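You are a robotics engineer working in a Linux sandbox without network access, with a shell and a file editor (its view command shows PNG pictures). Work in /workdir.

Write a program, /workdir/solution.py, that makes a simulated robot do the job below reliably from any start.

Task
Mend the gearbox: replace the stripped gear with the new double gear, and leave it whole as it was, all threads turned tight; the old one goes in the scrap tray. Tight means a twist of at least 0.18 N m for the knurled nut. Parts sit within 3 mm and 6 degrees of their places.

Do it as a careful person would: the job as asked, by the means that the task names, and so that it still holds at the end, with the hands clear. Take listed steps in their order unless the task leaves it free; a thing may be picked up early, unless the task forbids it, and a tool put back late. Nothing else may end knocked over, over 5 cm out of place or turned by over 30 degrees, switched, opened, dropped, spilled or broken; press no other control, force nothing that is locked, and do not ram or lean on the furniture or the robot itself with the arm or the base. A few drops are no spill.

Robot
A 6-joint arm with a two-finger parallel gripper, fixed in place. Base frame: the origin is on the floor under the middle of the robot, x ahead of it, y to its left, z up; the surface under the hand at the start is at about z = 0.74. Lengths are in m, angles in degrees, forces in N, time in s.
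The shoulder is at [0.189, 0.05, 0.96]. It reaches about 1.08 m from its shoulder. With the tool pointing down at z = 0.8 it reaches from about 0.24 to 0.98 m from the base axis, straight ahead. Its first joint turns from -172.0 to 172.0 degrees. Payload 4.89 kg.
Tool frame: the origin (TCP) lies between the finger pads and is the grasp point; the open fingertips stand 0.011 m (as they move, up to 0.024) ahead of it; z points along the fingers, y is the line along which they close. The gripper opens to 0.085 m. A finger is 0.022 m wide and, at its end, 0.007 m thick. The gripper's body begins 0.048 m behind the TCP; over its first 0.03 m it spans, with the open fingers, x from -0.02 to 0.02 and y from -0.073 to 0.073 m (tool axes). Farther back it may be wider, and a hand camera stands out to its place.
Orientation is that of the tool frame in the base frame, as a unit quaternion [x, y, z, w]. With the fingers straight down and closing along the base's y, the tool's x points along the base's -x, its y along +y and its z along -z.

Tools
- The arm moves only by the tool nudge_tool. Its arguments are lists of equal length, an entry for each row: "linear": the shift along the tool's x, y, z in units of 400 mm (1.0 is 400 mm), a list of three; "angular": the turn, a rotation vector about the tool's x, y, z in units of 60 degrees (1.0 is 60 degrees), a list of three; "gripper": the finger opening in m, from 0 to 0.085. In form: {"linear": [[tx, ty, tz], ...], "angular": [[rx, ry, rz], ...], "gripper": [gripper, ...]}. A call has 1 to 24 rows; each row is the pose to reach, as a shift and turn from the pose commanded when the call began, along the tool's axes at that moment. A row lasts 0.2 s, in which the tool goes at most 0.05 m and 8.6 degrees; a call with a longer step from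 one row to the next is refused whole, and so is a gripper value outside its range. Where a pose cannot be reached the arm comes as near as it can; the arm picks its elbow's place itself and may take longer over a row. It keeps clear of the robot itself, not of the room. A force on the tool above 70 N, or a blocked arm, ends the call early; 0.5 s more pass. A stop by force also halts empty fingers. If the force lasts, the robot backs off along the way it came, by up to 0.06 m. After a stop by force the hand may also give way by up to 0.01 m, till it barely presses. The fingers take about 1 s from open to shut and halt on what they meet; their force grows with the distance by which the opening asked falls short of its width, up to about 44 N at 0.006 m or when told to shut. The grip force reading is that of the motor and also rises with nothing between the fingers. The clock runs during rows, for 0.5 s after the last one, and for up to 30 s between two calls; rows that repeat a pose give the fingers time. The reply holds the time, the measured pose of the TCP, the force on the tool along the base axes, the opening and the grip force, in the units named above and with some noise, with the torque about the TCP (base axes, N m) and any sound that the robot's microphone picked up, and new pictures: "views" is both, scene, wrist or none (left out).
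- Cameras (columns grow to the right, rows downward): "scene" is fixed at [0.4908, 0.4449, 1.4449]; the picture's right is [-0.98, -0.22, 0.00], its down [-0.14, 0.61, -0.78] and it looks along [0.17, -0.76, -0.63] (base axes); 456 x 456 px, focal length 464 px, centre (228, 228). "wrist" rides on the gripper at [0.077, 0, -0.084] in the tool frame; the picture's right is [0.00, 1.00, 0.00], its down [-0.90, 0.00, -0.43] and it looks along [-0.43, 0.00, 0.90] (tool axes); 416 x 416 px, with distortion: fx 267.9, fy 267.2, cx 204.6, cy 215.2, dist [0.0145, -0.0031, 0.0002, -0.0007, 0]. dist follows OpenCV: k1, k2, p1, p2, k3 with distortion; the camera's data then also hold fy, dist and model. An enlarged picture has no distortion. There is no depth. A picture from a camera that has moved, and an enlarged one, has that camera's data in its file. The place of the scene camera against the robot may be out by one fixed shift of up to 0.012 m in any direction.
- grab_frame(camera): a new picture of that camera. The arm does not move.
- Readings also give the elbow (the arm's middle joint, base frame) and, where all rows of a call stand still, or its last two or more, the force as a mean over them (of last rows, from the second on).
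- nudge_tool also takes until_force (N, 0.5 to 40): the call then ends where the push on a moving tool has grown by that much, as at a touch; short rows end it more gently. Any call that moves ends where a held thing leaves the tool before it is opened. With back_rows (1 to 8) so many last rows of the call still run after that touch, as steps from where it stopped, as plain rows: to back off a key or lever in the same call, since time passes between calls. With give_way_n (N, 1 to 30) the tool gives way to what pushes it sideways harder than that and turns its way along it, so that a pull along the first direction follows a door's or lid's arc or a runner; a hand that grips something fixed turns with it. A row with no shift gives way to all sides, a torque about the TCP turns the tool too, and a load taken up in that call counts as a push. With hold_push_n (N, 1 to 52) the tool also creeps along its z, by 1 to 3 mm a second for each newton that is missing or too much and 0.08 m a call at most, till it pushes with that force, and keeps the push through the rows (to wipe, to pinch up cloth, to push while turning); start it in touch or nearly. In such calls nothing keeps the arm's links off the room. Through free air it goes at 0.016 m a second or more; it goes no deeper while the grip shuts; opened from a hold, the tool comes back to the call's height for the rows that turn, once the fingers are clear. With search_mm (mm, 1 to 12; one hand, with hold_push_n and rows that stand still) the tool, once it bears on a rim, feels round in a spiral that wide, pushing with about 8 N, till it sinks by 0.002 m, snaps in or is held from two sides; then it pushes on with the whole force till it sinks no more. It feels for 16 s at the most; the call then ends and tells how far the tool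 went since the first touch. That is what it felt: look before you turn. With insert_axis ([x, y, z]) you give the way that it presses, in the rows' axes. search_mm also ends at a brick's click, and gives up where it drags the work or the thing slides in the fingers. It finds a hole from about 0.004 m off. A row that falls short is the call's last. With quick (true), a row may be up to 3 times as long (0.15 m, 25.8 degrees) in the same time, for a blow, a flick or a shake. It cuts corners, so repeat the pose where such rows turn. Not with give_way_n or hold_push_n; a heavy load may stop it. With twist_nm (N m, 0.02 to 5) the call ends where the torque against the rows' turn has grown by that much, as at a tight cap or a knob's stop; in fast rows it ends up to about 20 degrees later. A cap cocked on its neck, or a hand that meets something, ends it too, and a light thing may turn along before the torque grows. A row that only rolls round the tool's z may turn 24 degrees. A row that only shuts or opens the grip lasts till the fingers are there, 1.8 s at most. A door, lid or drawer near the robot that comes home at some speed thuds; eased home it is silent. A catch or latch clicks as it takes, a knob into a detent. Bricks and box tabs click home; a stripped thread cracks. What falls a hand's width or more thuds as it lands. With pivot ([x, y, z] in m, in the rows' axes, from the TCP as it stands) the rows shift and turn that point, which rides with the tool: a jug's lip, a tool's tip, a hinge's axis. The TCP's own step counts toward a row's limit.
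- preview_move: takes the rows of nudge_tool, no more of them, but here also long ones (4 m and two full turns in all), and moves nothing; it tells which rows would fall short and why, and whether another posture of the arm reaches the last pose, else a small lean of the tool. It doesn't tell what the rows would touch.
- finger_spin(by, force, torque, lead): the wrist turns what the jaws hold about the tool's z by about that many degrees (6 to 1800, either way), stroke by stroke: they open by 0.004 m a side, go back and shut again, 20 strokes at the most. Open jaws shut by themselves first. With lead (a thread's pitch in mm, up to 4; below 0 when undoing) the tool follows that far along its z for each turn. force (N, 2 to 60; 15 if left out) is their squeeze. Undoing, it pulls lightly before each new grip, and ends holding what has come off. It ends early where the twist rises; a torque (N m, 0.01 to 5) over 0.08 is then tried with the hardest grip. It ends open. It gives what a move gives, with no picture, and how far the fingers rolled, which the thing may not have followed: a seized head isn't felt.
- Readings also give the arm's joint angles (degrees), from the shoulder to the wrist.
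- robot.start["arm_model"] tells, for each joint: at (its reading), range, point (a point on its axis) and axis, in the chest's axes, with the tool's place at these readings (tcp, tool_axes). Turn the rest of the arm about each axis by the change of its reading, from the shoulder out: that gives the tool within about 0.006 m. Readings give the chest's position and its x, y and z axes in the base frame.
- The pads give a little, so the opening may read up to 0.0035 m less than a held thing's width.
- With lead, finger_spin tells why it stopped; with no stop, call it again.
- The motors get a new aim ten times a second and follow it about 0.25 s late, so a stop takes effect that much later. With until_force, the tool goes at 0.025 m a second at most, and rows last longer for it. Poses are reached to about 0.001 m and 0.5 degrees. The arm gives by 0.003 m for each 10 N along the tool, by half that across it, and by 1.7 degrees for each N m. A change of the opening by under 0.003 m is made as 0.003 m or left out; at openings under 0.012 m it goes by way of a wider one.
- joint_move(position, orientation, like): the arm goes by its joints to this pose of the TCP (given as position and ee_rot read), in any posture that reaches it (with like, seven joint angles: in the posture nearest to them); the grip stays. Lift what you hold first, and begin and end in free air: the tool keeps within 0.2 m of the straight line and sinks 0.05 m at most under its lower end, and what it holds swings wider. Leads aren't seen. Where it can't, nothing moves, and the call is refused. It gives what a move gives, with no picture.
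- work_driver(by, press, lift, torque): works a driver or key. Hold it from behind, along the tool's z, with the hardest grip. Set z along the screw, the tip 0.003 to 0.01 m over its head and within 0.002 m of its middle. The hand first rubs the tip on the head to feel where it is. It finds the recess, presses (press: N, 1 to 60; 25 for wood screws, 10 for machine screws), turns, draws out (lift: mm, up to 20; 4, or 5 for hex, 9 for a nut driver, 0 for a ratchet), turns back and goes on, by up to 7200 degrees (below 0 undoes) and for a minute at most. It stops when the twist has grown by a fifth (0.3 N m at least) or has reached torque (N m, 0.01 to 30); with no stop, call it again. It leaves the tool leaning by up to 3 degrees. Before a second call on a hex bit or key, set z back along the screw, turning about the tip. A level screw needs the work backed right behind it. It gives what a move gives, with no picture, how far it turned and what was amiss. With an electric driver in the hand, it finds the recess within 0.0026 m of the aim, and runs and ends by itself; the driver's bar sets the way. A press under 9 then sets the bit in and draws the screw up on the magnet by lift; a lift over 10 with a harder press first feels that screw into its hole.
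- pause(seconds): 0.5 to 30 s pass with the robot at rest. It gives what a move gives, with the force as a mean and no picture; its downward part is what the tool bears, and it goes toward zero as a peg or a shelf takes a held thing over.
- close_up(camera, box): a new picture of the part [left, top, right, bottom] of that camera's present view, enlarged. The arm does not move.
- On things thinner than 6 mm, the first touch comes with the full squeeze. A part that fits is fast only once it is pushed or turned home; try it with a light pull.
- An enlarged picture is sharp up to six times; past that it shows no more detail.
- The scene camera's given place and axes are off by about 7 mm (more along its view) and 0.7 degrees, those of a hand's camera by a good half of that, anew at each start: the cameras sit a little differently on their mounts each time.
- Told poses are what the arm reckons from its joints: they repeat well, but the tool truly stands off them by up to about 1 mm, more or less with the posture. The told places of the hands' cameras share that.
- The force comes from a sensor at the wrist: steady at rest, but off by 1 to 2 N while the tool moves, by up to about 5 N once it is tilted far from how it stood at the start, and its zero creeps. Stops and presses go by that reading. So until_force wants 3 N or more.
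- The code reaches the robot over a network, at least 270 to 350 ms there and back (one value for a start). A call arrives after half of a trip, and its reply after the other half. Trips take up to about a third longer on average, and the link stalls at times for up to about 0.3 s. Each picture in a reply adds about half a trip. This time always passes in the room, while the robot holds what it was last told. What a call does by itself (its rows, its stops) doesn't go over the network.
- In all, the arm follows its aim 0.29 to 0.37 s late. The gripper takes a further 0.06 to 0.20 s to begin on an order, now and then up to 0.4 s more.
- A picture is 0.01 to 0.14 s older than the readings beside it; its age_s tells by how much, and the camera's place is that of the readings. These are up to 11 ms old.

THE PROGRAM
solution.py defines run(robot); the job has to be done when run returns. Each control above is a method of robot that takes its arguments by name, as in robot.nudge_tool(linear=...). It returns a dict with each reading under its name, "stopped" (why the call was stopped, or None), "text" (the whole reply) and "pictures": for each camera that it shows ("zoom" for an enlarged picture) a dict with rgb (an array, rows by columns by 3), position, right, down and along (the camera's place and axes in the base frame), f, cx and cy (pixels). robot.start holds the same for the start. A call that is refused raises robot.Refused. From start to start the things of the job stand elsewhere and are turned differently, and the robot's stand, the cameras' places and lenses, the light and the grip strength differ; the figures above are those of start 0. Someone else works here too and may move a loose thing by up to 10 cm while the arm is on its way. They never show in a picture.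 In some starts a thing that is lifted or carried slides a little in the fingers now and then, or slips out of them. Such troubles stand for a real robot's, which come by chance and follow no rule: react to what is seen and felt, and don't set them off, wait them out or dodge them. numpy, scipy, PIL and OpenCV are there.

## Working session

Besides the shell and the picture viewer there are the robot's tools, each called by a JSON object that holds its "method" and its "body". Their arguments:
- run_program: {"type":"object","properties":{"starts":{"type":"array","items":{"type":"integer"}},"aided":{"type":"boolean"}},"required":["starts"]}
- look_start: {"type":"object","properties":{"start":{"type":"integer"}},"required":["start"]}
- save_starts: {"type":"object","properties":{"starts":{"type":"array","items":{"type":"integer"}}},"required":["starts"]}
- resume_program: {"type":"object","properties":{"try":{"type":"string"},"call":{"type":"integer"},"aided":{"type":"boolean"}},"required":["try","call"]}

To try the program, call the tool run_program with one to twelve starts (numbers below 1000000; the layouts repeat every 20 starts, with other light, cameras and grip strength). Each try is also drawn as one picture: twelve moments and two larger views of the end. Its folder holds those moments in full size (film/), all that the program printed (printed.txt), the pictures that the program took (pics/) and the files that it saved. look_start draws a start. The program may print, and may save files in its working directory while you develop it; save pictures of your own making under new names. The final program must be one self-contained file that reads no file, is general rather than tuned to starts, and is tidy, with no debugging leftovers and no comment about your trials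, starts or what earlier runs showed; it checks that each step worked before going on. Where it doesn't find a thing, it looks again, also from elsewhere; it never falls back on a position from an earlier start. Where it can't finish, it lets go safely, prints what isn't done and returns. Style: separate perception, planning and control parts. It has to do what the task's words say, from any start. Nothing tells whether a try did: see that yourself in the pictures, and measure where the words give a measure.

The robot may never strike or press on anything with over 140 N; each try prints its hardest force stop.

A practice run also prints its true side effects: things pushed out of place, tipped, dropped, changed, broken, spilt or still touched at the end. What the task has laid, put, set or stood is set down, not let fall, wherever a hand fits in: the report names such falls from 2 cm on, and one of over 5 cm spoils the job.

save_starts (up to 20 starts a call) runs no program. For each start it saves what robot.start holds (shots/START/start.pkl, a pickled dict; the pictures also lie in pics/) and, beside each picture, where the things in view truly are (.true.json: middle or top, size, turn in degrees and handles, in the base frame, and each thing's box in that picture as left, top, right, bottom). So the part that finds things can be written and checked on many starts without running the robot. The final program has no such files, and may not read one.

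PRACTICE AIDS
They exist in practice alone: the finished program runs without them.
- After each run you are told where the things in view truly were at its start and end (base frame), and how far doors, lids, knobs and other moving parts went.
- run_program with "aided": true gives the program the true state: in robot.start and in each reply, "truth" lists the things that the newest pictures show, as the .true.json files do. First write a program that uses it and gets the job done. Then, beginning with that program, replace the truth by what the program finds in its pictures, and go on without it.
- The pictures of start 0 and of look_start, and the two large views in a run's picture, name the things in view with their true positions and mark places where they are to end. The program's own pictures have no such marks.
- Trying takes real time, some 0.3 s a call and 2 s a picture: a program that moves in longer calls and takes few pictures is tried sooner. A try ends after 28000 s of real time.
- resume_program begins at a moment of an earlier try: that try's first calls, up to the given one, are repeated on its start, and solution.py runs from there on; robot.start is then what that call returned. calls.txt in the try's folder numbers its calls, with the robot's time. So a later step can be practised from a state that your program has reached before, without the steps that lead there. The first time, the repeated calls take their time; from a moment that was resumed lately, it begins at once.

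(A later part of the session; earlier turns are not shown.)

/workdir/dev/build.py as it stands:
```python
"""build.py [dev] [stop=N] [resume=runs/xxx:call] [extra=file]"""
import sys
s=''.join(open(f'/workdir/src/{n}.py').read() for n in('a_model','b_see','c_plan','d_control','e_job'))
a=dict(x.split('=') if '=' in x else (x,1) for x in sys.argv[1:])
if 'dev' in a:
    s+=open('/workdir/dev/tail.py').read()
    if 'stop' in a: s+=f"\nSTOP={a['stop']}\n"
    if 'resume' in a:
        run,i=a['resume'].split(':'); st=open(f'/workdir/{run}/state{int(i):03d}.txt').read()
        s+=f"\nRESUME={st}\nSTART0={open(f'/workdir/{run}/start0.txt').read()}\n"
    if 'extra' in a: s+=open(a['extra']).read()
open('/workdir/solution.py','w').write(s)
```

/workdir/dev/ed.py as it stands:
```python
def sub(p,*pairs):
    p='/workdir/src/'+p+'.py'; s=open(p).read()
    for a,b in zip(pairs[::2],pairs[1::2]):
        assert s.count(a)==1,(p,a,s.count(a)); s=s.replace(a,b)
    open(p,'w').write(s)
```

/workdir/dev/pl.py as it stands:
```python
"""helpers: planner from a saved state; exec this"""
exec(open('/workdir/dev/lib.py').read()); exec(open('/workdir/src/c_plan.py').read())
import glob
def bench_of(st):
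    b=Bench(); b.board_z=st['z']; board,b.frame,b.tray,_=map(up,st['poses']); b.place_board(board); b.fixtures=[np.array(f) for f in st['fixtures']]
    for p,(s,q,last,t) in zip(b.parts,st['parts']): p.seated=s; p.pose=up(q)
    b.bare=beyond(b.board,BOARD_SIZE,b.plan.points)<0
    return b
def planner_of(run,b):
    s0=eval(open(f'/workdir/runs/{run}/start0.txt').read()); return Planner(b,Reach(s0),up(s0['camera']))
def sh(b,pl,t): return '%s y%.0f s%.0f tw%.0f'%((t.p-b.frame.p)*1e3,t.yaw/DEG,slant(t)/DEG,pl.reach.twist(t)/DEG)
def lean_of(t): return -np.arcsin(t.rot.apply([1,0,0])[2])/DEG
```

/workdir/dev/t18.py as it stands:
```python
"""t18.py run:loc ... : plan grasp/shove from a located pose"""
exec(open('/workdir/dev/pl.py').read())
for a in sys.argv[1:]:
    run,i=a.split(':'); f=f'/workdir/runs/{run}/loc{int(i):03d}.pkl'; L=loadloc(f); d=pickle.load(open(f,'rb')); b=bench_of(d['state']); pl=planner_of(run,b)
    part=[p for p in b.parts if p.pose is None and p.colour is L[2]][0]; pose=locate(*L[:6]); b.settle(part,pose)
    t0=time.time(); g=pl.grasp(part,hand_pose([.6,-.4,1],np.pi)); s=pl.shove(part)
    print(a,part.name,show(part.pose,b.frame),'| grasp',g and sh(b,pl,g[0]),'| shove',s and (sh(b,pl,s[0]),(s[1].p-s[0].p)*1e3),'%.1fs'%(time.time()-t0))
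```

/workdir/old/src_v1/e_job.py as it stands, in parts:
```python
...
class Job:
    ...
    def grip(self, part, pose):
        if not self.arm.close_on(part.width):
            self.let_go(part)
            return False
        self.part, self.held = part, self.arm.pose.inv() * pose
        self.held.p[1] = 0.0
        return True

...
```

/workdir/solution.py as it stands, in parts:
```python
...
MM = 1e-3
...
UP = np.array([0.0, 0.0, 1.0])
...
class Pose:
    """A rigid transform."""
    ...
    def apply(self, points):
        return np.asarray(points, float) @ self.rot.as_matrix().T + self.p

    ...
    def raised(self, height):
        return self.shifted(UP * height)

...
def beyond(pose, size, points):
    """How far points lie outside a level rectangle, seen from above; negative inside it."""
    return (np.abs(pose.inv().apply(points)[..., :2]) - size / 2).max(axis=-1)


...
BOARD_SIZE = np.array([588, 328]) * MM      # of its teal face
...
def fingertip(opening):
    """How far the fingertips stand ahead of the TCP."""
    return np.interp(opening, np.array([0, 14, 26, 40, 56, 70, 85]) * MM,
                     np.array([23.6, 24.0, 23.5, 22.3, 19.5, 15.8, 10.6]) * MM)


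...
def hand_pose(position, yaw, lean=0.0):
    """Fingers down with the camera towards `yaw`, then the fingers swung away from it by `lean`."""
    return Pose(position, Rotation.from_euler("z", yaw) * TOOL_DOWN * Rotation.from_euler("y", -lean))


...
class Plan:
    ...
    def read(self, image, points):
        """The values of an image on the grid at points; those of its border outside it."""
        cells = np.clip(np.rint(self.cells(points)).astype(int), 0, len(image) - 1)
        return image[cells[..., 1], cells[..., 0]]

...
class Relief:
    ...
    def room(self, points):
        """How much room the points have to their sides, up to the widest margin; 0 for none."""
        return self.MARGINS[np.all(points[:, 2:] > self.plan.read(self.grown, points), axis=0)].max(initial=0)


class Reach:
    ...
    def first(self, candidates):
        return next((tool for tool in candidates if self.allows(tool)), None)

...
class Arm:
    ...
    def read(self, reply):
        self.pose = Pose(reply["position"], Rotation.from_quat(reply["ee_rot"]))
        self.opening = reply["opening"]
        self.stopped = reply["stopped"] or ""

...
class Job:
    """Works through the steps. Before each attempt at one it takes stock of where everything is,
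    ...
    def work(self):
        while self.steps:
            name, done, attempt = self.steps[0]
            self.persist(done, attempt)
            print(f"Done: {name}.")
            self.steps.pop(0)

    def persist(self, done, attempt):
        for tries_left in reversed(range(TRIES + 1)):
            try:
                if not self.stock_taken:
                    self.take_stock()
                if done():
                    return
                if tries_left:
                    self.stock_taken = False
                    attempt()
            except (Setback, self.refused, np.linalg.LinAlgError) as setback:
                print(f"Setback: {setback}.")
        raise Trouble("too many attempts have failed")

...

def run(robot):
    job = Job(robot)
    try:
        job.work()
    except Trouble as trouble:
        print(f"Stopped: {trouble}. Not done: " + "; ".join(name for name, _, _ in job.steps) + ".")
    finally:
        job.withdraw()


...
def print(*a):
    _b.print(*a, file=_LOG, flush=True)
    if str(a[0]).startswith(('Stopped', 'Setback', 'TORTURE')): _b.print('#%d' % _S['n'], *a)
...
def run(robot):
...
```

{"method": "run_program", "body": {"starts": [32,33,34,35,36,37,38,39,40,41,42,43], "aided": true}}

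```text
start 32: the program ran to its end; ended at 1762 s after 426 calls; force stops 0; side effects: none; picture: runs/029_start32/film.png
truly, at the start (base frame, m): double gear middle [0.573, -0.6, 0.76], turned -71.0 degrees; output gear middle [0.635, -0.433, 0.811], turned -90.0 degrees; bearing bridge middle [0.635, -0.4, 0.814], turned -90.0 degrees; knurled nut middle [0.635, -0.327, 0.825], turned -90.0 degrees; knurled nut middle [0.635, -0.473, 0.825], turned -90.0 degrees; stripped gear middle [0.635, -0.396, 0.798], turned -90.0 degrees; scrap tray top [0.66, -0.195, 0.754], turned -90.0 degrees; scrap tray middle [0.66, -0.195, 0.763], turned -90.0 degrees; motor pinion middle [0.635, -0.36, 0.791], turned to 0.0 degrees (shut 0.0, open 360.0); gearbox frame middle [0.635, -0.4, 0.788], turned -90.0 degrees
truly, at the end (base frame, m): double gear middle [0.635, -0.396, 0.798], turned 131.0 degrees; output gear middle [0.635, -0.433, 0.811], turned -175.0 degrees; bearing bridge middle [0.635, -0.399, 0.814], turned -90.0 degrees; knurled nut middle [0.635, -0.327, 0.825], turned 154.0 degrees; knurled nut middle [0.635, -0.473, 0.825], turned -147.0 degrees; stripped gear middle [0.661, -0.196, 0.764], turned 91.0 degrees; scrap tray top [0.66, -0.195, 0.754], turned -90.0 degrees; motor pinion middle [0.635, -0.36, 0.791], turned to 0.0 degrees (shut 0.0, open 360.0); gearbox frame middle [0.635, -0.4, 0.788], turned -90.0 degrees; gearbox project board middle [0.645, -0.4, 0.749], turned -90.0 degrees; scrap tray middle [0.66, -0.195, 0.763], turned -90.0 degrees
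truly, parts that move: motor pinion turns from 0 (shut) to 360 (open) degrees: 0 at the start, 0 to 0 on the way, 0 at the end
#103 TORTURE drop stripped gear from 89 mm rel [-205.   26.]
#103 Setback: the part has left the fingers.
#146 TORTURE drop new double gear from 74 mm rel [200. -63.]
#146 Setback: the part has left the fingers.
#214 TORTURE drop bearing bridge from 20 mm rel [ 34. 120.]
#214 Setback: the part has left the fingers.
#240 TORTURE drop bearing bridge from 91 mm rel [ 0. -0.]
#240 Setback: the part has left the fingers.
#260 Setback: the bearing bridge lay where the hand could not grip it.
#287 Setback: the part has left the fingers.
real 1585 calls 426 t 1762.1

start 33: the program ran to its end; ended at 1658 s after 377 calls; force stops 0; side effects: none; picture: runs/029_start33/film.png
truly, at the start (base frame, m): double gear middle [0.555, -0.647, 0.761], turned 3.0 degrees; output gear middle [0.635, -0.483, 0.811], turned -90.0 degrees; bearing bridge middle [0.635, -0.45, 0.814], turned -90.0 degrees; knurled nut middle [0.635, -0.377, 0.825], turned -90.0 degrees; knurled nut middle [0.635, -0.523, 0.825], turned -90.0 degrees; stripped gear middle [0.635, -0.446, 0.798], turned -90.0 degrees; scrap tray top [0.66, -0.245, 0.754], turned -90.0 degrees; scrap tray middle [0.66, -0.245, 0.763], turned -90.0 degrees; motor pinion middle [0.635, -0.41, 0.791], turned to -0.0 degrees (shut 0.0, open 360.0); gearbox frame middle [0.635, -0.45, 0.788], turned -90.0 degrees; control knob middle [0.741, 0.087, 0.752], turned -90.0 degrees; gearbox project board middle [0.645, -0.45, 0.749], turned -90.0 degrees; fuse middle [0.795, 0.078, 0.753], turned -90.0 degrees; gearbox leaflet middle [0.949, -0.162, 0.873], turned -91.0 degrees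; control knob middle [0.741, 0.143, 0.752], turned -90.0 degrees
truly, at the end (base frame, m): double gear middle [0.635, -0.447, 0.798], turned -112.0 degrees; output gear middle [0.635, -0.483, 0.811], turned 56.0 degrees; bearing bridge middle [0.635, -0.45, 0.814], turned -90.0 degrees; knurled nut middle [0.635, -0.377, 0.825], turned 177.0 degrees; knurled nut middle [0.635, -0.523, 0.825], turned 180.0 degrees; stripped gear middle [0.661, -0.244, 0.764], turned -126.0 degrees; scrap tray top [0.66, -0.245, 0.754], turned -90.0 degrees; motor pinion middle [0.635, -0.41, 0.791], turned to 57.7 degrees (shut 0.0, open 360.0); gearbox frame middle [0.635, -0.45, 0.788], turned -90.0 degrees; gearbox project board middle [0.645, -0.45, 0.749], turned -90.0 degrees; scrap tray middle [0.66, -0.245, 0.763], turned -90.0 degrees
truly, parts that move: motor pinion turns from 0 (shut) to 360 (open) degrees: -0 at the start, -0 to 57.7 on the way, 57.7 at the end
#57 TORTURE drop knurled nut from 26 mm rel [-76.  94.]
#57 Setback: the part has left the fingers.
#80 TORTURE drop bearing bridge from 92 mm rel [ 24. 112.]
#80 Setback: the part has left the fingers.
#217 TORTURE drop bearing bridge from 75 mm rel [146.   8.]
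#217 Setback: the part has left the fingers.
#243 TORTURE drop bearing bridge from 22 mm rel [141.   3.]
#243 Setback: the part has left the fingers.
real 1582 calls 377 t 1657.3

start 34: the program ran to its end; ended at 1801 s after 421 calls; force stops 0; side effects: none; picture: runs/029_start34/film.png
truly, at the start (base frame, m): double gear middle [0.497, -0.517, 0.76], turned -29.0 degrees; output gear middle [0.535, -0.383, 0.811], turned -90.0 degrees; bearing bridge middle [0.535, -0.35, 0.814], turned -90.0 degrees; knurled nut middle [0.535, -0.277, 0.825], turned -90.0 degrees; knurled nut middle [0.535, -0.423, 0.825], turned -90.0 degrees; stripped gear middle [0.535, -0.346, 0.798], turned -90.0 degrees; scrap tray top [0.56, -0.145, 0.754], turned -90.0 degrees; control knob middle [0.641, 0.187, 0.752], turned -90.0 degrees; fuse middle [0.695, 0.178, 0.753], turned -90.0 degrees; fuse middle [0.737, 0.178, 0.753], turned -90.0 degrees; control knob middle [0.641, 0.243, 0.752], turned -90.0 degrees; relay middle [0.707, 0.243, 0.761], turned -75.0 degrees; fuse middle [0.779, 0.178, 0.753], turned -90.0 degrees; gearbox leaflet middle [0.842, -0.075, 0.873], turned -89.0 degrees; relay middle [0.769, 0.243, 0.761], turned -165.0 degrees; scrap tray middle [0.56, -0.145, 0.763], turned -90.0 degrees
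truly, at the end (base frame, m): double gear middle [0.534, -0.345, 0.798], turned -89.0 degrees; output gear middle [0.534, -0.382, 0.811], turned -173.0 degrees; bearing bridge middle [0.534, -0.349, 0.814], turned -90.0 degrees; knurled nut middle [0.534, -0.276, 0.825], turned 39.0 degrees; knurled nut middle [0.535, -0.422, 0.825], turned -177.0 degrees; stripped gear middle [0.559, -0.142, 0.764], turned -125.0 degrees; scrap tray top [0.56, -0.145, 0.754], turned -90.0 degrees; motor pinion middle [0.534, -0.309, 0.791], turned to -0.0 degrees (shut 0.0, open 360.0); gearbox frame middle [0.534, -0.349, 0.788], turned -90.0 degrees; gearbox project board middle [0.545, -0.35, 0.749], turned -90.0 degrees; scrap tray middle [0.56, -0.145, 0.763], turned -90.0 degrees
truly, parts that move: motor pinion turns from 0 (shut) to 360 (open) degrees: 0 at the start, 0 to 0 on the way, -0 at the end
#104 TORTURE drop stripped gear from 37 mm rel [-205.   27.]
#104 Setback: the part has left the fingers.
#130 TORTURE drop stripped gear from 90 mm rel [-208.   26.]
#130 Setback: the part has left the fingers.
#224 TORTURE drop bearing bridge from 92 mm rel [ 8. 37.]
#224 Setback: the part has left the fingers.
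#346 TORTURE drop knurled nut from 76 mm rel [-72.   1.]
#346 Setback: the part has left the fingers.
real 1630 calls 421 t 1800.6

start 35: the program ran to its end; ended at 1306 s after 239 calls; force stops 0; side effects: none; picture: runs/029_start35/film.png
truly, at the start (base frame, m): double gear middle [0.609, -0.543, 0.76], turned 66.0 degrees; output gear middle [0.585, -0.433, 0.811], turned -90.0 degrees; bearing bridge middle [0.585, -0.4, 0.814], turned -90.0 degrees; knurled nut middle [0.585, -0.327, 0.825], turned -90.0 degrees; knurled nut middle [0.585, -0.473, 0.825], turned -90.0 degrees; stripped gear middle [0.585, -0.396, 0.798], turned -90.0 degrees; scrap tray top [0.572, -0.233, 0.754], turned -11.0 degrees
truly, at the end (base frame, m): double gear middle [0.585, -0.397, 0.798], turned 21.0 degrees; output gear middle [0.585, -0.433, 0.811], turned -174.0 degrees; bearing bridge middle [0.585, -0.401, 0.814], turned -90.0 degrees; knurled nut middle [0.584, -0.327, 0.825], turned 154.0 degrees; knurled nut middle [0.585, -0.473, 0.825], turned -151.0 degrees; stripped gear middle [0.571, -0.235, 0.764], turned -125.0 degrees; scrap tray top [0.572, -0.233, 0.754], turned -11.0 degrees; gearbox frame middle [0.585, -0.4, 0.788], turned -90.0 degrees; gearbox project board middle [0.595, -0.4, 0.749], turned -90.0 degrees; scrap tray middle [0.572, -0.233, 0.763], turned -11.0 degrees
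truly, parts that move: motor pinion turns from 0 (shut) to 360 (open) degrees: 0 at the start, 0 to 0 on the way, -0 at the end
real 1297 calls 239 t 1305.7

start 36: the program ran to its end; ended at 1512 s after 309 calls; force stops 0; side effects: none; picture: runs/029_start36/film.png
truly, at the start (base frame, m): double gear middle [0.678, -0.579, 0.76], turned -108.0 degrees; output gear middle [0.585, -0.483, 0.811], turned -90.0 degrees; bearing bridge middle [0.585, -0.45, 0.814], turned -90.0 degrees; knurled nut middle [0.585, -0.377, 0.825], turned -90.0 degrees; knurled nut middle [0.585, -0.523, 0.825], turned -90.0 degrees; stripped gear middle [0.585, -0.446, 0.798], turned -90.0 degrees; scrap tray top [0.61, -0.245, 0.754], turned -90.0 degrees; motor pinion middle [0.585, -0.41, 0.791], turned to 0.0 degrees (shut 0.0, open 360.0); gearbox frame middle [0.585, -0.45, 0.788], turned -90.0 degrees; gearbox project board middle [0.595, -0.45, 0.749], turned -90.0 degrees; scrap tray middle [0.61, -0.245, 0.763], turned -90.0 degrees
truly, at the end (base frame, m): double gear middle [0.586, -0.446, 0.798], turned 159.0 degrees; output gear middle [0.586, -0.482, 0.811], turned 174.0 degrees; bearing bridge middle [0.586, -0.449, 0.814], turned -90.0 degrees; knurled nut middle [0.586, -0.376, 0.825], turned -36.0 degrees; knurled nut middle [0.586, -0.522, 0.825], turned -27.0 degrees; stripped gear middle [0.612, -0.243, 0.764], turned -126.0 degrees; scrap tray top [0.61, -0.245, 0.754], turned -90.0 degrees; gearbox frame middle [0.586, -0.449, 0.788], turned -90.0 degrees; gearbox project board middle [0.595, -0.45, 0.749], turned -90.0 degrees; scrap tray middle [0.61, -0.245, 0.763], turned -90.0 degrees
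truly, parts that move: motor pinion turns from 0 (shut) to 360 (open) degrees: 0 at the start, 0 to 0 on the way, 0 at the end
#68 TORTURE drop bearing bridge from 67 mm rel [ 0. -0.]
#68 Setback: the part has left the fingers.
#203 TORTURE drop knurled nut from 75 mm rel [-73.   0.]
#203 Setback: the part has left the fingers.
#226 TORTURE drop knurled nut from 90 mm rel [-73.  -0.]
#226 Setback: the part has left the fingers.
real 1417 calls 309 t 1511.8

start 37: the program ran to its end; ended at 1679 s after 388 calls; force stops 0; side effects: none; picture: runs/029_start37/film.png
truly, at the start (base frame, m): double gear middle [0.533, -0.642, 0.76], turned 95.0 degrees; output gear middle [0.485, -0.433, 0.811], turned -90.0 degrees; bearing bridge middle [0.485, -0.4, 0.814], turned -90.0 degrees; knurled nut middle [0.485, -0.327, 0.825], turned -90.0 degrees; knurled nut middle [0.485, -0.473, 0.825], turned -90.0 degrees; stripped gear middle [0.485, -0.396, 0.798], turned -90.0 degrees; scrap tray top [0.51, -0.195, 0.754], turned -90.0 degrees; motor pinion middle [0.485, -0.36, 0.791], turned to 0.0 degrees (shut 0.0, open 360.0); gearbox frame middle [0.485, -0.4, 0.788], turned -90.0 degrees; gearbox project board middle [0.495, -0.4, 0.749], turned -90.0 degrees
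truly, at the end (base frame, m): double gear middle [0.484, -0.396, 0.798], turned 21.0 degrees; output gear middle [0.484, -0.432, 0.811], turned 61.0 degrees; bearing bridge middle [0.484, -0.399, 0.814], turned -90.0 degrees; knurled nut middle [0.484, -0.327, 0.825], turned -30.0 degrees; knurled nut middle [0.484, -0.473, 0.825], turned -176.0 degrees; stripped gear middle [0.51, -0.194, 0.764], turned 126.0 degrees; scrap tray top [0.51, -0.195, 0.754], turned -90.0 degrees; motor pinion middle [0.484, -0.36, 0.791], turned to 0.0 degrees (shut 0.0, open 360.0); gearbox frame middle [0.484, -0.4, 0.788], turned -90.0 degrees; gearbox project board middle [0.495, -0.4, 0.749], turned -90.0 degrees; scrap tray middle [0.51, -0.195, 0.763], turned -90.0 degrees
truly, parts that move: motor pinion turns from 0 (shut) to 360 (open) degrees: 0 at the start, 0 to 0 on the way, 0 at the end
#69 TORTURE drop bearing bridge from 92 mm rel [24. 87.]
#69 Setback: the part has left the fingers.
#91 TORTURE drop output gear from 80 mm rel [105. -86.]
#91 Setback: the part has left the fingers.
#176 Setback: the bearing bridge lay where the hand could not grip it.
#202 TORTURE drop bearing bridge from 23 mm rel [100.  72.]
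#202 Setback: the part has left the fingers.
#229 TORTURE drop bearing bridge from 58 mm rel [156.  71.]
#229 Setback: the part has left the fingers.
real 1532 calls 388 t 1679.0

start 38: the program ran to its end; ended at 1442 s after 323 calls; force stops 0; side effects: none; picture: runs/029_start38/film.png
truly, at the start (base frame, m): double gear middle [0.475, -0.572, 0.76], turned 103.0 degrees; output gear middle [0.485, -0.433, 0.811], turned -90.0 degrees; bearing bridge middle [0.485, -0.4, 0.814], turned -90.0 degrees; knurled nut middle [0.485, -0.327, 0.825], turned -90.0 degrees; knurled nut middle [0.485, -0.473, 0.825], turned -90.0 degrees; stripped gear middle [0.485, -0.396, 0.798], turned -90.0 degrees; scrap tray top [0.51, -0.195, 0.754], turned -90.0 degrees; motor pinion middle [0.485, -0.36, 0.791], turned to 0.0 degrees (shut 0.0, open 360.0); gearbox frame middle [0.485, -0.4, 0.788], turned -90.0 degrees; scrap tray middle [0.51, -0.195, 0.763], turned -90.0 degrees; gearbox project board middle [0.495, -0.4, 0.749], turned -90.0 degrees
truly, at the end (base frame, m): double gear middle [0.485, -0.396, 0.798], turned 21.0 degrees; output gear middle [0.485, -0.433, 0.811], turned 158.0 degrees; bearing bridge middle [0.485, -0.4, 0.814], turned -90.0 degrees; knurled nut middle [0.484, -0.327, 0.825], turned 156.0 degrees; knurled nut middle [0.485, -0.473, 0.825], turned -176.0 degrees; stripped gear middle [0.51, -0.193, 0.764], turned 126.0 degrees; scrap tray top [0.51, -0.195, 0.754], turned -90.0 degrees; gearbox frame middle [0.485, -0.4, 0.788], turned -90.0 degrees; gearbox project board middle [0.495, -0.4, 0.749], turned -90.0 degrees; scrap tray middle [0.51, -0.195, 0.763], turned -90.0 degrees
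truly, parts that move: motor pinion turns from 0 (shut) to 360 (open) degrees: 0 at the start, 0 to 0 on the way, 0 at the end
#66 TORTURE drop bearing bridge from 65 mm rel [-0.  0.]
#66 Setback: the part has left the fingers.
#75 TORTURE drop bearing bridge from 80 mm rel [ 1. -0.]
#75 Setback: the part has left the fingers.
#102 TORTURE drop output gear from 90 mm rel [ 90. -68.]
#102 Setback: the part has left the fingers.
#163 Setback: the output gear did not come into the grip.
real 1355 calls 323 t 1442.0

start 39: the program ran to its end; ended at 1310 s after 258 calls; force stops 0; side effects: none; picture: runs/029_start39/film.png
truly, at the start (base frame, m): double gear middle [0.554, -0.694, 0.76], turned 123.0 degrees; output gear middle [0.435, -0.583, 0.811], turned -90.0 degrees; bearing bridge middle [0.435, -0.55, 0.814], turned -90.0 degrees; knurled nut middle [0.435, -0.477, 0.825], turned -90.0 degrees; knurled nut middle [0.435, -0.623, 0.825], turned -90.0 degrees; stripped gear middle [0.435, -0.546, 0.798], turned -90.0 degrees; scrap tray top [0.46, -0.345, 0.754], turned -90.0 degrees
truly, at the end (base frame, m): double gear middle [0.435, -0.546, 0.798], turned 49.0 degrees; output gear middle [0.435, -0.583, 0.811], turned 176.0 degrees; bearing bridge middle [0.435, -0.55, 0.814], turned -90.0 degrees; knurled nut middle [0.435, -0.477, 0.825], turned -23.0 degrees; knurled nut middle [0.435, -0.623, 0.825], turned 150.0 degrees; stripped gear middle [0.462, -0.344, 0.764], turned -125.0 degrees; scrap tray top [0.46, -0.345, 0.754], turned -90.0 degrees; gearbox frame middle [0.435, -0.55, 0.788], turned -90.0 degrees; gearbox project board middle [0.445, -0.55, 0.749], turned -90.0 degrees; scrap tray middle [0.46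, -0.345, 0.763], turned -90.0 degrees
truly, parts that move: motor pinion turns from 0 (shut) to 360 (open) degrees: 0 at the start, 0 to 0 on the way, -0 at the end
#88 TORTURE drop output gear from 20 mm rel [105. -86.]
#88 Setback: the part has left the fingers.
#108 TORTURE drop stripped gear from 62 mm rel [-3. -0.]
#108 Setback: the part has left the fingers.
real 1277 calls 258 t 1309.8

start 40: the program ran to its end; ended at 1471 s after 340 calls; force stops 0; side effects: none; picture: runs/029_start40/film.png
truly, at the start (base frame, m): double gear middle [0.574, -0.567, 0.76], turned 171.0 degrees; output gear middle [0.585, -0.383, 0.811], turned -90.0 degrees; bearing bridge middle [0.585, -0.35, 0.814], turned -90.0 degrees; knurled nut middle [0.585, -0.277, 0.825], turned -90.0 degrees; knurled nut middle [0.585, -0.423, 0.825], turned -90.0 degrees; stripped gear middle [0.585, -0.346, 0.798], turned -90.0 degrees; scrap tray top [0.61, -0.145, 0.754], turned -90.0 degrees; scrap tray middle [0.61, -0.145, 0.763], turned -90.0 degrees; motor pinion middle [0.585, -0.31, 0.791], turned to 0.0 degrees (shut 0.0, open 360.0); gearbox frame middle [0.585, -0.35, 0.788], turned -90.0 degrees; gearbox project board middle [0.595, -0.35, 0.749], turned -90.0 degrees
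truly, at the end (base frame, m): double gear middle [0.584, -0.346, 0.798], turned 90.0 degrees; output gear middle [0.584, -0.382, 0.811], turned -146.0 degrees; bearing bridge middle [0.584, -0.35, 0.814], turned -90.0 degrees; knurled nut middle [0.585, -0.277, 0.825], turned 153.0 degrees; knurled nut middle [0.585, -0.423, 0.825], turned 178.0 degrees; stripped gear middle [0.612, -0.143, 0.764], turned -125.0 degrees; scrap tray top [0.61, -0.145, 0.754], turned -90.0 degrees; gearbox frame middle [0.585, -0.35, 0.788], turned -90.0 degrees; gearbox project board middle [0.595, -0.35, 0.749], turned -90.0 degrees; scrap tray middle [0.61, -0.145, 0.763], turned -90.0 degrees
truly, parts that move: motor pinion turns from 0 (shut) to 360 (open) degrees: 0 at the start, 0 to 0 on the way, 0 at the end
#68 TORTURE drop bearing bridge from 70 mm rel [ 0. -0.]
#68 Setback: the part has left the fingers.
#94 TORTURE drop output gear from 90 mm rel [106. -85.]
#94 Setback: the part has left the fingers.
#117 TORTURE drop stripped gear from 58 mm rel [-205.   26.]
#117 Setback: the part has left the fingers.
#141 TORTURE drop stripped gear from 75 mm rel [-206.   28.]
#141 Setback: the part has left the fingers.
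real 1437 calls 340 t 1471.0

start 41: the program ran to its end; ended at 1091 s after 328 calls; force stops 0; side effects: none; picture: runs/029_start41/film.png
truly, at the start (base frame, m): double gear middle [0.458, -0.804, 0.76], turned -54.0 degrees; output gear middle [0.435, -0.583, 0.811], turned -90.0 degrees; bearing bridge middle [0.435, -0.55, 0.814], turned -90.0 degrees; knurled nut middle [0.435, -0.477, 0.825], turned -90.0 degrees; knurled nut middle [0.435, -0.623, 0.825], turned -90.0 degrees; stripped gear middle [0.435, -0.546, 0.798], turned -90.0 degrees; scrap tray top [0.46, -0.345, 0.754], turned -90.0 degrees; motor pinion middle [0.435, -0.51, 0.791], turned to 0.0 degrees (shut 0.0, open 360.0); gearbox frame middle [0.435, -0.55, 0.788], turned -90.0 degrees; gearbox project board middle [0.445, -0.55, 0.749], turned -90.0 degrees; scrap tray middle [0.46, -0.345, 0.763], turned -90.0 degrees
truly, at the end (base frame, m): double gear middle [0.435, -0.546, 0.798], turned -117.0 degrees; bearing bridge middle [0.549, -0.6, 0.754], turned -90.0 degrees; knurled nut middle [0.53, -0.473, 0.757], turned -89.0 degrees; knurled nut middle [0.494, -0.68, 0.757], turned -90.0 degrees; stripped gear middle [0.462, -0.343, 0.764], turned -126.0 degrees; scrap tray top [0.46, -0.345, 0.754], turned -90.0 degrees; motor pinion middle [0.435, -0.51, 0.791], turned to 0.0 degrees (shut 0.0, open 360.0); gearbox frame middle [0.435, -0.55, 0.788], turned -90.0 degrees
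truly, parts that move: motor pinion turns from 0 (shut) to 360 (open) degrees: 0 at the start, 0 to 0 on the way, 0 at the end
#150 Setback: linear must be a list of 1 to 24 entries.
#172 TORTURE drop output gear from 90 mm rel [54. -3.]
#172 Setback: the part has left the fingers.
#196 TORTURE drop output gear from 90 mm rel [ 167. -104.]
#196 Setback: the part has left the fingers.
#219 TORTURE drop output gear from 90 mm rel [204. -39.]
#219 Setback: the part has left the fingers.
#231 Setback: the output gear is not to be seen.
#243 Setback: the output gear is not to be seen.
#255 Setback: the output gear is not to be seen.
#267 Setback: the output gear is not to be seen.
#279 Setback: the output gear is not to be seen.
#291 Setback: the output gear is not to be seen.
#303 Setback: the output gear is not to be seen.
#315 Setback: the output gear is not to be seen.
#327 Setback: the output gear is not to be seen.
#327 Stopped: too many attempts have failed. Not done: fit the output gear; fit the bridge; fit and tighten the first nut; fit and tighten the second nut; leave the stripped gear in the scrap tray.
real 1145 calls 328 t 1090.9

start 42: the program ran to its end; ended at 1518 s after 359 calls; force stops 0; side effects: none; picture: runs/029_start42/film.png
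truly, at the start (base frame, m): double gear middle [0.683, -0.711, 0.76], turned -56.0 degrees; output gear middle [0.635, -0.533, 0.811], turned -90.0 degrees; bearing bridge middle [0.635, -0.5, 0.814], turned -90.0 degrees; knurled nut middle [0.635, -0.427, 0.825], turned -90.0 degrees; knurled nut middle [0.635, -0.573, 0.825], turned -90.0 degrees; stripped gear middle [0.635, -0.496, 0.798], turned -90.0 degrees; scrap tray top [0.66, -0.295, 0.754], turned -90.0 degrees; motor pinion middle [0.635, -0.46, 0.791], turned to 0.0 degrees (shut 0.0, open 360.0); gearbox frame middle [0.635, -0.5, 0.788], turned -90.0 degrees
truly, at the end (base frame, m): double gear middle [0.635, -0.496, 0.798], turned -132.0 degrees; output gear middle [0.635, -0.533, 0.811], turned 175.0 degrees; bearing bridge middle [0.635, -0.5, 0.814], turned -90.0 degrees; knurled nut middle [0.635, -0.427, 0.825], turned -24.0 degrees; knurled nut middle [0.636, -0.573, 0.825], turned -145.0 degrees; stripped gear middle [0.661, -0.294, 0.764], turned -126.0 degrees; scrap tray top [0.66, -0.295, 0.754], turned -90.0 degrees; gearbox frame middle [0.635, -0.5, 0.788], turned -90.0 degrees; gearbox project board middle [0.645, -0.5, 0.749], turned -90.0 degrees; scrap tray middle [0.66, -0.295, 0.763], turned -90.0 degrees
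truly, parts that move: motor pinion turns from 0 (shut) to 360 (open) degrees: 0 at the start, 0 to 0 on the way, -0 at the end
#83 TORTURE drop output gear from 80 mm rel [33.  0.]
#83 Setback: the part has left the fingers.
#129 Setback: the new double gear did not come into the grip.
#184 TORTURE drop new double gear from 90 mm rel [ -4. -44.]
#184 Setback: the part has left the fingers.
real 1409 calls 359 t 1517.5

start 43: the program ran to its end; ended at 1273 s after 258 calls; force stops 0; side effects: none; picture: runs/029_start43/film.png
truly, at the start (base frame, m): double gear middle [0.724, -0.556, 0.76], turned -151.0 degrees; output gear middle [0.635, -0.433, 0.811], turned -90.0 degrees; bearing bridge middle [0.635, -0.4, 0.814], turned -90.0 degrees; knurled nut middle [0.635, -0.327, 0.825], turned -90.0 degrees; knurled nut middle [0.635, -0.473, 0.825], turned -90.0 degrees; stripped gear middle [0.635, -0.396, 0.798], turned -90.0 degrees; scrap tray top [0.66, -0.195, 0.754], turned -90.0 degrees; motor pinion middle [0.635, -0.36, 0.791], turned to 0.0 degrees (shut 0.0, open 360.0); gearbox frame middle [0.635, -0.4, 0.788], turned -90.0 degrees; gearbox project board middle [0.645, -0.4, 0.749], turned -90.0 degrees; scrap tray middle [0.66, -0.195, 0.763], turned -90.0 degrees
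truly, at the end (base frame, m): double gear middle [0.634, -0.396, 0.798], turned 132.0 degrees; output gear middle [0.634, -0.432, 0.811], turned 157.0 degrees; bearing bridge middle [0.634, -0.4, 0.814], turned -90.0 degrees; knurled nut middle [0.635, -0.326, 0.825], turned 143.0 degrees; knurled nut middle [0.634, -0.472, 0.825], turned 178.0 degrees; stripped gear middle [0.661, -0.194, 0.764], turned -126.0 degrees; scrap tray top [0.66, -0.195, 0.754], turned -90.0 degrees; gearbox frame middle [0.634, -0.399, 0.788], turned -90.0 degrees; gearbox project board middle [0.645, -0.4, 0.749], turned -90.0 degrees; scrap tray middle [0.66, -0.195, 0.763], turned -90.0 degrees
truly, parts that move: motor pinion turns from 0 (shut) to 360 (open) degrees: 0 at the start, 0 to 0 on the way, 0 at the end
#68 TORTURE drop bearing bridge from 65 mm rel [-1. -0.]
#68 Setback: the part has left the fingers.
#77 TORTURE drop bearing bridge from 70 mm rel [0. 0.]
#77 Setback: the part has left the fingers.
real 1322 calls 258 t 1272.9
```

```bash
cd /workdir && cat dev/lg.sh; dev/lg.sh 029_start41 140 152 190; echo ......; dev/lg.sh 029_start41 205 226 170
```

```text
#!/bin/bash
# lg.sh run from to
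awk -v a=$2 -v b=$3 '/^   #[0-9]+ /{n=substr($1,2)+0} n>=a && n<=b' /workdir/runs/$1/log.txt | grep -v "stock \|PLATE_SH\|TRAY_SH\|> survey\|> sight\|> take_stock\|> pick_up\|> aim_at" | sed "s/{'until_force': \([0-9.]*\)}/u\1/; s/{'until_force': \([0-9.]*\), 'give_way_n': \([0-9]\)}/u\1g\2/; s/ nudge / /; s/ Tz[-0-9.]* / /; s/  */ /g" | cut -c1-${4:-170}
 #140 t709 -> [ 340.8 -662.1 845.2] yaw-180.0 s0 F[-0.2 -0.1 -0.1] o30.5 
 grasp [ 341.42 -661.81 785.33] yaw 179.80 tilt 180.0 to 90 slant 0 w 14 [ 0. -0. -35.] yaw -180.00 tilt 0.0 to 0
 #141 t714 u5.0 -> [ 341.8 -662. 785.4] yaw-180.0 s0 F[-0.2 -0.3 0.6] o30.5 
 #142 t716 -> [ 341.8 -661.9 785.4] yaw-180.0 s0 F[-0.31 -0.01 0.62] o14.0 
 > lift
 #143 t719 u7.0g3 -> [ 341.9 -661.9 810.6] yaw-180.0 s0 F[-0.3 0.2 -0.4] o14.0 
 TRUE output gear (0.342, -0.662, 0.788) -90.0 0 rel [-0. -0. 23.]
 > check_grip
 fit24 #144 OUTPUT_SHAPE BLUE q0.99 [ 341.88 -661.68 775.53] yaw -0.20 tilt 0.0 to 180 | d [0.35 0.32 0. ]
 held True [ 0.09 -0.36 -35.07] yaw 179.80 tilt 0.2 to 112
 #145 t722 -> [ 341.9 -662. 875.5] yaw-180.0 s0 F[-0.3 0.1 -0.5] o14.0 
 TRUE output gear (0.341, -0.662, 0.853) -90.0 1 rel [ 1. -0. 23.]
 #146 t725 -> [ 434.8 -581.9 875.2] yaw94.0 s0 F[-0.2 -0.3 -0.5] o14.0 
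 TRUE output gear (0.435, -0.581, 0.853) -176.0 0 rel [ 1. 0. 22.]
 #147 t726 u8.0 -> [ 434.9 -581.9 861.3] yaw94.1 s0 F[0. 0. 0.2] o14.0 
 TRUE output gear (0.435, -0.581, 0.839) -176.0 0 rel [ 1. 0. 22.]
 > check_grip
 TRUE output gear (0.435, -0.581, 0.838) -176.0 0 rel [ 1. 0. 23.]
 fit25 #148 OUTPUT_SHAPE BLUE q0.94 [ 435.53 -580.24 826.23] yaw -86.16 tilt 0.3 to 125 | d [0.33 1.6 0. ]
 fit26 #148 OUTPUT_SHAPE BLUE q0.96 [ 435.56 -580.77 825.28] yaw -86.18 tilt 0.3 to -116 | d [ 0.36 1.07 -0.95]
 held True [ 1.13 -0.79 -36.02] yaw 179.69 tilt 0.4 to 145
 > slide_on output gear 
 #149 t728 -> [ 434.6 -582.9 860.7] yaw94.1 s0 F[-0.3 0.3 -0.1] o14.0 
 TRUE output gear (0.435, -0.582, 0.838) -176.0 0 rel [ 1. 0. 23.]
Setback: linear must be a list of 1 to 24 entries.
 > set_down 
 #151 t730 -> [ 434.6 -582.8 875.8] yaw94.1 s0 F[-0.3 0.1 -0.5] o14.0 
 TRUE output gear (0.435, -0.582, 0.854) -176.0 0 rel [ 1. 1. 22.]
 #152 t733 -> [ 421.6 -698.4 876.2] yaw119.8 s0 F[-0.6 1. -0.3] o14.0 
 TRUE output gear (0.421, -0.698, 0.854) -150.0 0 rel [ 1. -0. 22.]
......
 #206 t859 -> [ 362.5 -666. 875.6] yaw65.3 s0 F[0. 0. 0.4] o85.3 
 #208 t863 -> [ 270.5 -700.5 874.9] yaw155.8 s0 F[ 0.3 -0.2 0.2] o85.3 
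 #210 t867 -> [ 306. -791.2 875.2] yaw-114.3 s0 F[-0.3 0.4 0.3] o85.3 
 loc2 #211 OUTPUT_SHAPE near [ 333.51 -728.53 760.33] -> [ 343.32 -721.75 777.65] yaw -2.25 tilt 89.2 to 178 mid [ 330.33 -721.24 777.82] (2.5 s)
 = True
 > put_on output gear
 #212 t874 -> [ 306.9 -720.4 866.7] yaw177.9 s25 F[ 0. -2.1 -0.4] o71.2 
 #213 t875 u8.0 -> [ 306.8 -720.3 846.7] yaw178.1 s25 F[ 0.1 -1.9 0.5] o71.2 
 grasp [ 332.13 -721.31 792.98] yaw 177.75 tilt 154.8 to -2 slant 25 w 56 [ -3.6 -0. -18.64] yaw -180.00 tilt 64.0 to -0
 #214 t880 u5.0 -> [ 332.8 -721.7 793.1] yaw178.1 s25 F[ 0.2 -1.7 0.4] o71.2 
 #215 t882 -> [ 332.9 -721.8 792.9] yaw177.9 s25 F[ 0.13 -1.97 0.21] o55.3 
 > lift
 #216 t885 u7.0g3 -> [ 332.9 -721.9 817.6] yaw177.9 s25 F[ 0. -1.9 -1.1] o55.3 
 TRUE output gear (0.33, -0.722, 0.802) 89.0 90 rel [ 9. -0. 13.]
 > set_down 
 #217 t888 -> [ 332.9 -721.5 883.1] yaw177.9 s25 F[ 0.2 -1.5 -0.8] o55.3 
 TRUE output gear (0.33, -0.722, 0.868) 89.0 90 rel [ 9. -1. 12.]
 #218 t890 -> [ 332.9 -722.4 883.8] yaw177.8 s0 F[-0.3 0.3 0. ] o55.3 
 TRUE output gear (0.324, -0.722, 0.871) 75.0 65 rel [ 9. 0. 13.]
 #219 t892 -> [ 396.6 -753. 882.8] yaw-156.7 s0 F[-0.27 0.2 0.34] o63.3 
 TRUE output gear (0.649, -1.045, 0.754) 161.0 139 
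TORTURE drop output gear from 90 mm rel [204. -39.]
Setback: the part has left the fingers.
 #220 t897 -> [ 434.9 -554.9 874.9] yaw90.2 s0 F[-0.1 -0.4 0.2] o85.3 
 TRUE output gear (0.643, -1.034, 0.754) 148.0 139 
 #222 t901 -> [ 431.4 -547. 1135.2] yaw-179.9 s0 F[-0.1 0. -0.3] o85.3 
 > find output gear
 #224 t905 -> [ 431.1 -547.9 1135. ] yaw180.0 s0 F[ 0.2 0.4 -0.1] o85.3 
 #226 t908 -> [ 451.6 -365.4 1025.7] yaw-154.9 s0 F[-0.4 0. 0.1] o85.3 
```

View /workdir/runs/029_start41/film.png

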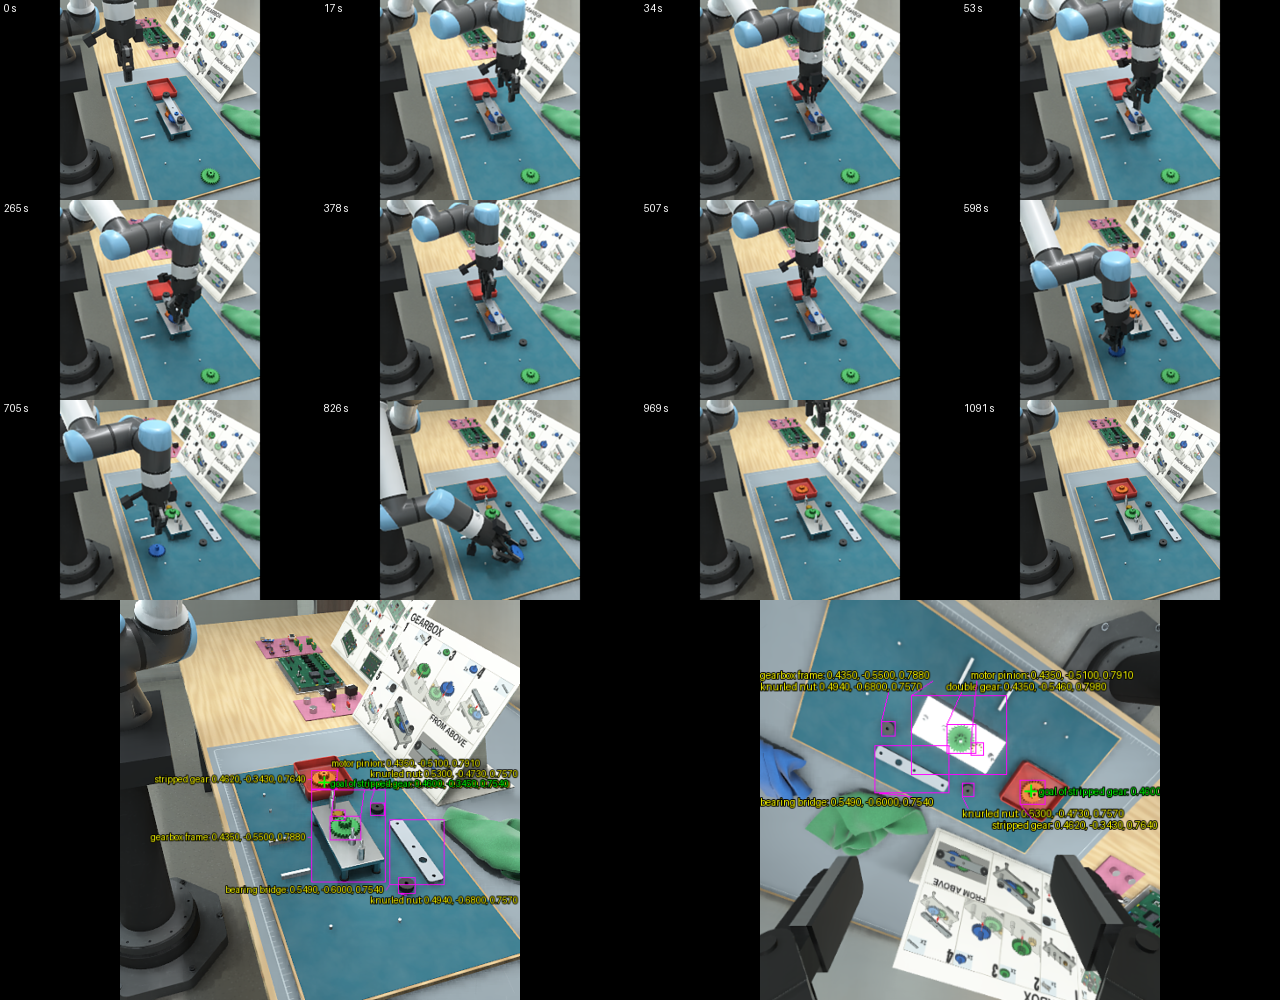

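```bash
cd /workdir && python3 dev/build.py && awk 'length>118{print FILENAME": "FNR": "length": "$0}' src/*.py; python3 - <<'EOF'
import ast,re,collections
s=open('/workdir/solution.py').read(); t=ast.parse(s)
names=collections.Counter(re.findall(r'[A-Za-z_]\w*',s))
for n in ast.walk(t):
    if isinstance(n,(ast.FunctionDef,ast.ClassDef)) and names[n.name]<2: print('unused def',n.name)
    if isinstance(n,ast.Name) and isinstance(n.ctx,ast.Store) and names[n.id]<2: print('unused name',n.id)
    if isinstance(n,ast.Attribute) and isinstance(n.ctx,ast.Store) and names[n.attr]<2: print('unused attr',n.attr)
    if isinstance(n,ast.alias) and names[(n.asname or n.name).split('.')[0]]<2: print('unused import',n.name)
for f in ast.walk(t):
    if isinstance(f,ast.FunctionDef):
        st={n.id for n in ast.walk(f) if isinstance(n,ast.Name) and isinstance(n.ctx,ast.Store)}|{a.arg for a in f.args.args}
        ld={n.id for n in ast.walk(f) if isinstance(n,ast.Name) and isinstance(n.ctx,ast.Load)}
        if st-ld-{'_','self'}: print(f.name,st-ld-{'_','self'})
import builtins
G={n.id for n in ast.walk(t) if isinstance(n,ast.Name) and isinstance(n.ctx,ast.Store)}|{n.name for n in ast.walk(t) if isinstance(n,(ast.FunctionDef,ast.ClassDef))}|{a.arg for a in ast.walk(t) if isinstance(a,ast.arg)}|{(a.asname or a.name) for a in ast.walk(t) if isinstance(a,ast.alias)}|{h.name for h in ast.walk(t) if isinstance(h,ast.ExceptHandler)}
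print({n.id for n in ast.walk(t) if isinstance(n,ast.Name)}-G-set(dir(builtins)))
EOF
grep -n -i "truth\|open(\|pickle\|start[0-9]\|trial\|earlier\|debug" solution.py
```

```text
src/b_see.py: 451: 120:     return [pixel for pixel, size in found if 0.12 < size / picture.scale(picture.cast(z, pixel)) ** 2 / shape.area < 3]
src/c_plan.py: 77: 120:                      DOUBLE_SEAT, AXLE_TOP) for name, colour in (("stripped gear", ORANGE), ("new double gear", GREEN)))
src/c_plan.py: 158: 119:         """The points that pixels show on the gearbox or the board, nearest to `last` first; then those just off it."""
src/c_plan.py: 261: 119:             return spread([solid for opening in openings for solid in hand_solids(opening)] + [housing, wrist], 4 * MM)
src/c_plan.py: 385: 123:             tool = hand_pose(UP * middle, yaw, pitch) * Pose([aside, 0, middle - grip.tips - back - fingertip(grip.width)])
src/c_plan.py: 403: 126:                 if not (fixed if length else relief).room(hand) or beyond(bench.board, BOARD_SIZE, middle + shift) > -20 * MM:
src/c_plan.py: 427: 123:             start = self.reach.first(hand.raised(heel + 2 * MM - hand.apply(self.shut_hand)[:, 2].min()) for hand in hands)
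src/c_plan.py: 434: 122:         return max(relief.room((pose * hand_pose([x, 0, grip.tips + fingertip(grip.width)], yaw)).apply(self.hands[grip]))
src/c_plan.py: 459: 120:             costs = 10 * np.linalg.norm(places - bench.seat(hold.part).p, axis=1) + 40 * np.maximum(wanted - margins, 0)
src/e_job.py: 239: 120:             flat = [pose for pose in find_footprints(picture, part.shape, signs > 0, bench.board_z, bench.board.p, 0.36)
unused def __mul__
set()
```

```bash
cd /workdir && cat > /tmp/e3.py <<'EOF'
exec(open('/workdir/dev/ed.py').read())
sub('c_plan','''            tool = hand_pose(UP * middle, yaw, pitch) * Pose([aside, 0, middle - grip.tips - back - fingertip(grip.width)])
''','''            ahead = middle - grip.tips - back - fingertip(grip.width)
            tool = hand_pose(UP * middle, yaw, pitch) * Pose([aside, 0, ahead])
''')
sub('c_plan','''                if not (fixed if length else relief).room(hand) or beyond(bench.board, BOARD_SIZE, middle + shift) > -20 * MM:
''','''                on_board = beyond(bench.board, BOARD_SIZE, middle + shift) <= -20 * MM
                if not on_board or not (fixed if length else relief).room(hand):
''')
sub('c_plan','''            start = self.reach.first(hand.raised(heel + 2 * MM - hand.apply(self.shut_hand)[:, 2].min()) for hand in hands)
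''','''            start = self.reach.first(hand.raised(heel + 2 * MM - hand.apply(self.shut_hand)[:, 2].min())
                                     for hand in hands)
''')
sub('c_plan','''        return max(relief.room((pose * hand_pose([x, 0, grip.tips + fingertip(grip.width)], yaw)).apply(self.hands[grip]))
''','''        z = grip.tips + fingertip(grip.width)
        return max(relief.room((pose * hand_pose([x, 0, z], yaw)).apply(self.hands[grip]))
''')
sub('e_job','''            except (Setback, self.refused, np.linalg.LinAlgError) as setback:
''','''            except (Setback, self.refused, ValueError) as setback:      # the last: a picture gave nothing to fit
''')
sub('e_job','''def run(robot):
    job = Job(robot)
    try:
        job.work()
    except Trouble as trouble:
''','''def run(robot):
    """Does the job. Whatever stops it, it says what is left to do and ends with the hand clear."""
    job = Job(robot)
    try:
        job.work()
    except Exception as trouble:
''')
EOF
python3 /tmp/e3.py && python3 dev/build.py && python3 -c "
import importlib.util as u
s=u.spec_from_file_location('s','/workdir/solution.py'); m=u.module_from_spec(s); s.loader.exec_module(m); print('ok',m.run)" && awk 'length>120' solution.py; wc -l solution.py; tail -14 solution.py; python3 dev/t18.py 026_start26:1 2>&1 | tail -5; rm -rf __pycache__ old/src_v6; cp -r src old/src_v6; md5sum solution.py
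```

```text
ok <function run at 0x7ffbbbb50c20>
1973 solution.py
        self.let_go(grip.width)
        if not tight:
            raise Setback("the nut did not run down its thread")


def run(robot):
    """Does the job. Whatever stops it, it says what is left to do and ends with the hand clear."""
    job = Job(robot)
    try:
        job.work()
    except Exception as trouble:
        print(f"Stopped: {trouble}. Not done: " + "; ".join(name for name, _, _ in job.steps) + ".")
    finally:
        job.withdraw()
026_start26:1 stripped gear [-199.62   26.58  -31.  ] yaw 13.71 tilt [0. 0.] | grasp [ 27.29 199.52   2.32] y175 s0 tw26 | shove None 0.3s
7c23763a157199a9cd369c87cdfe4888  solution.py
```

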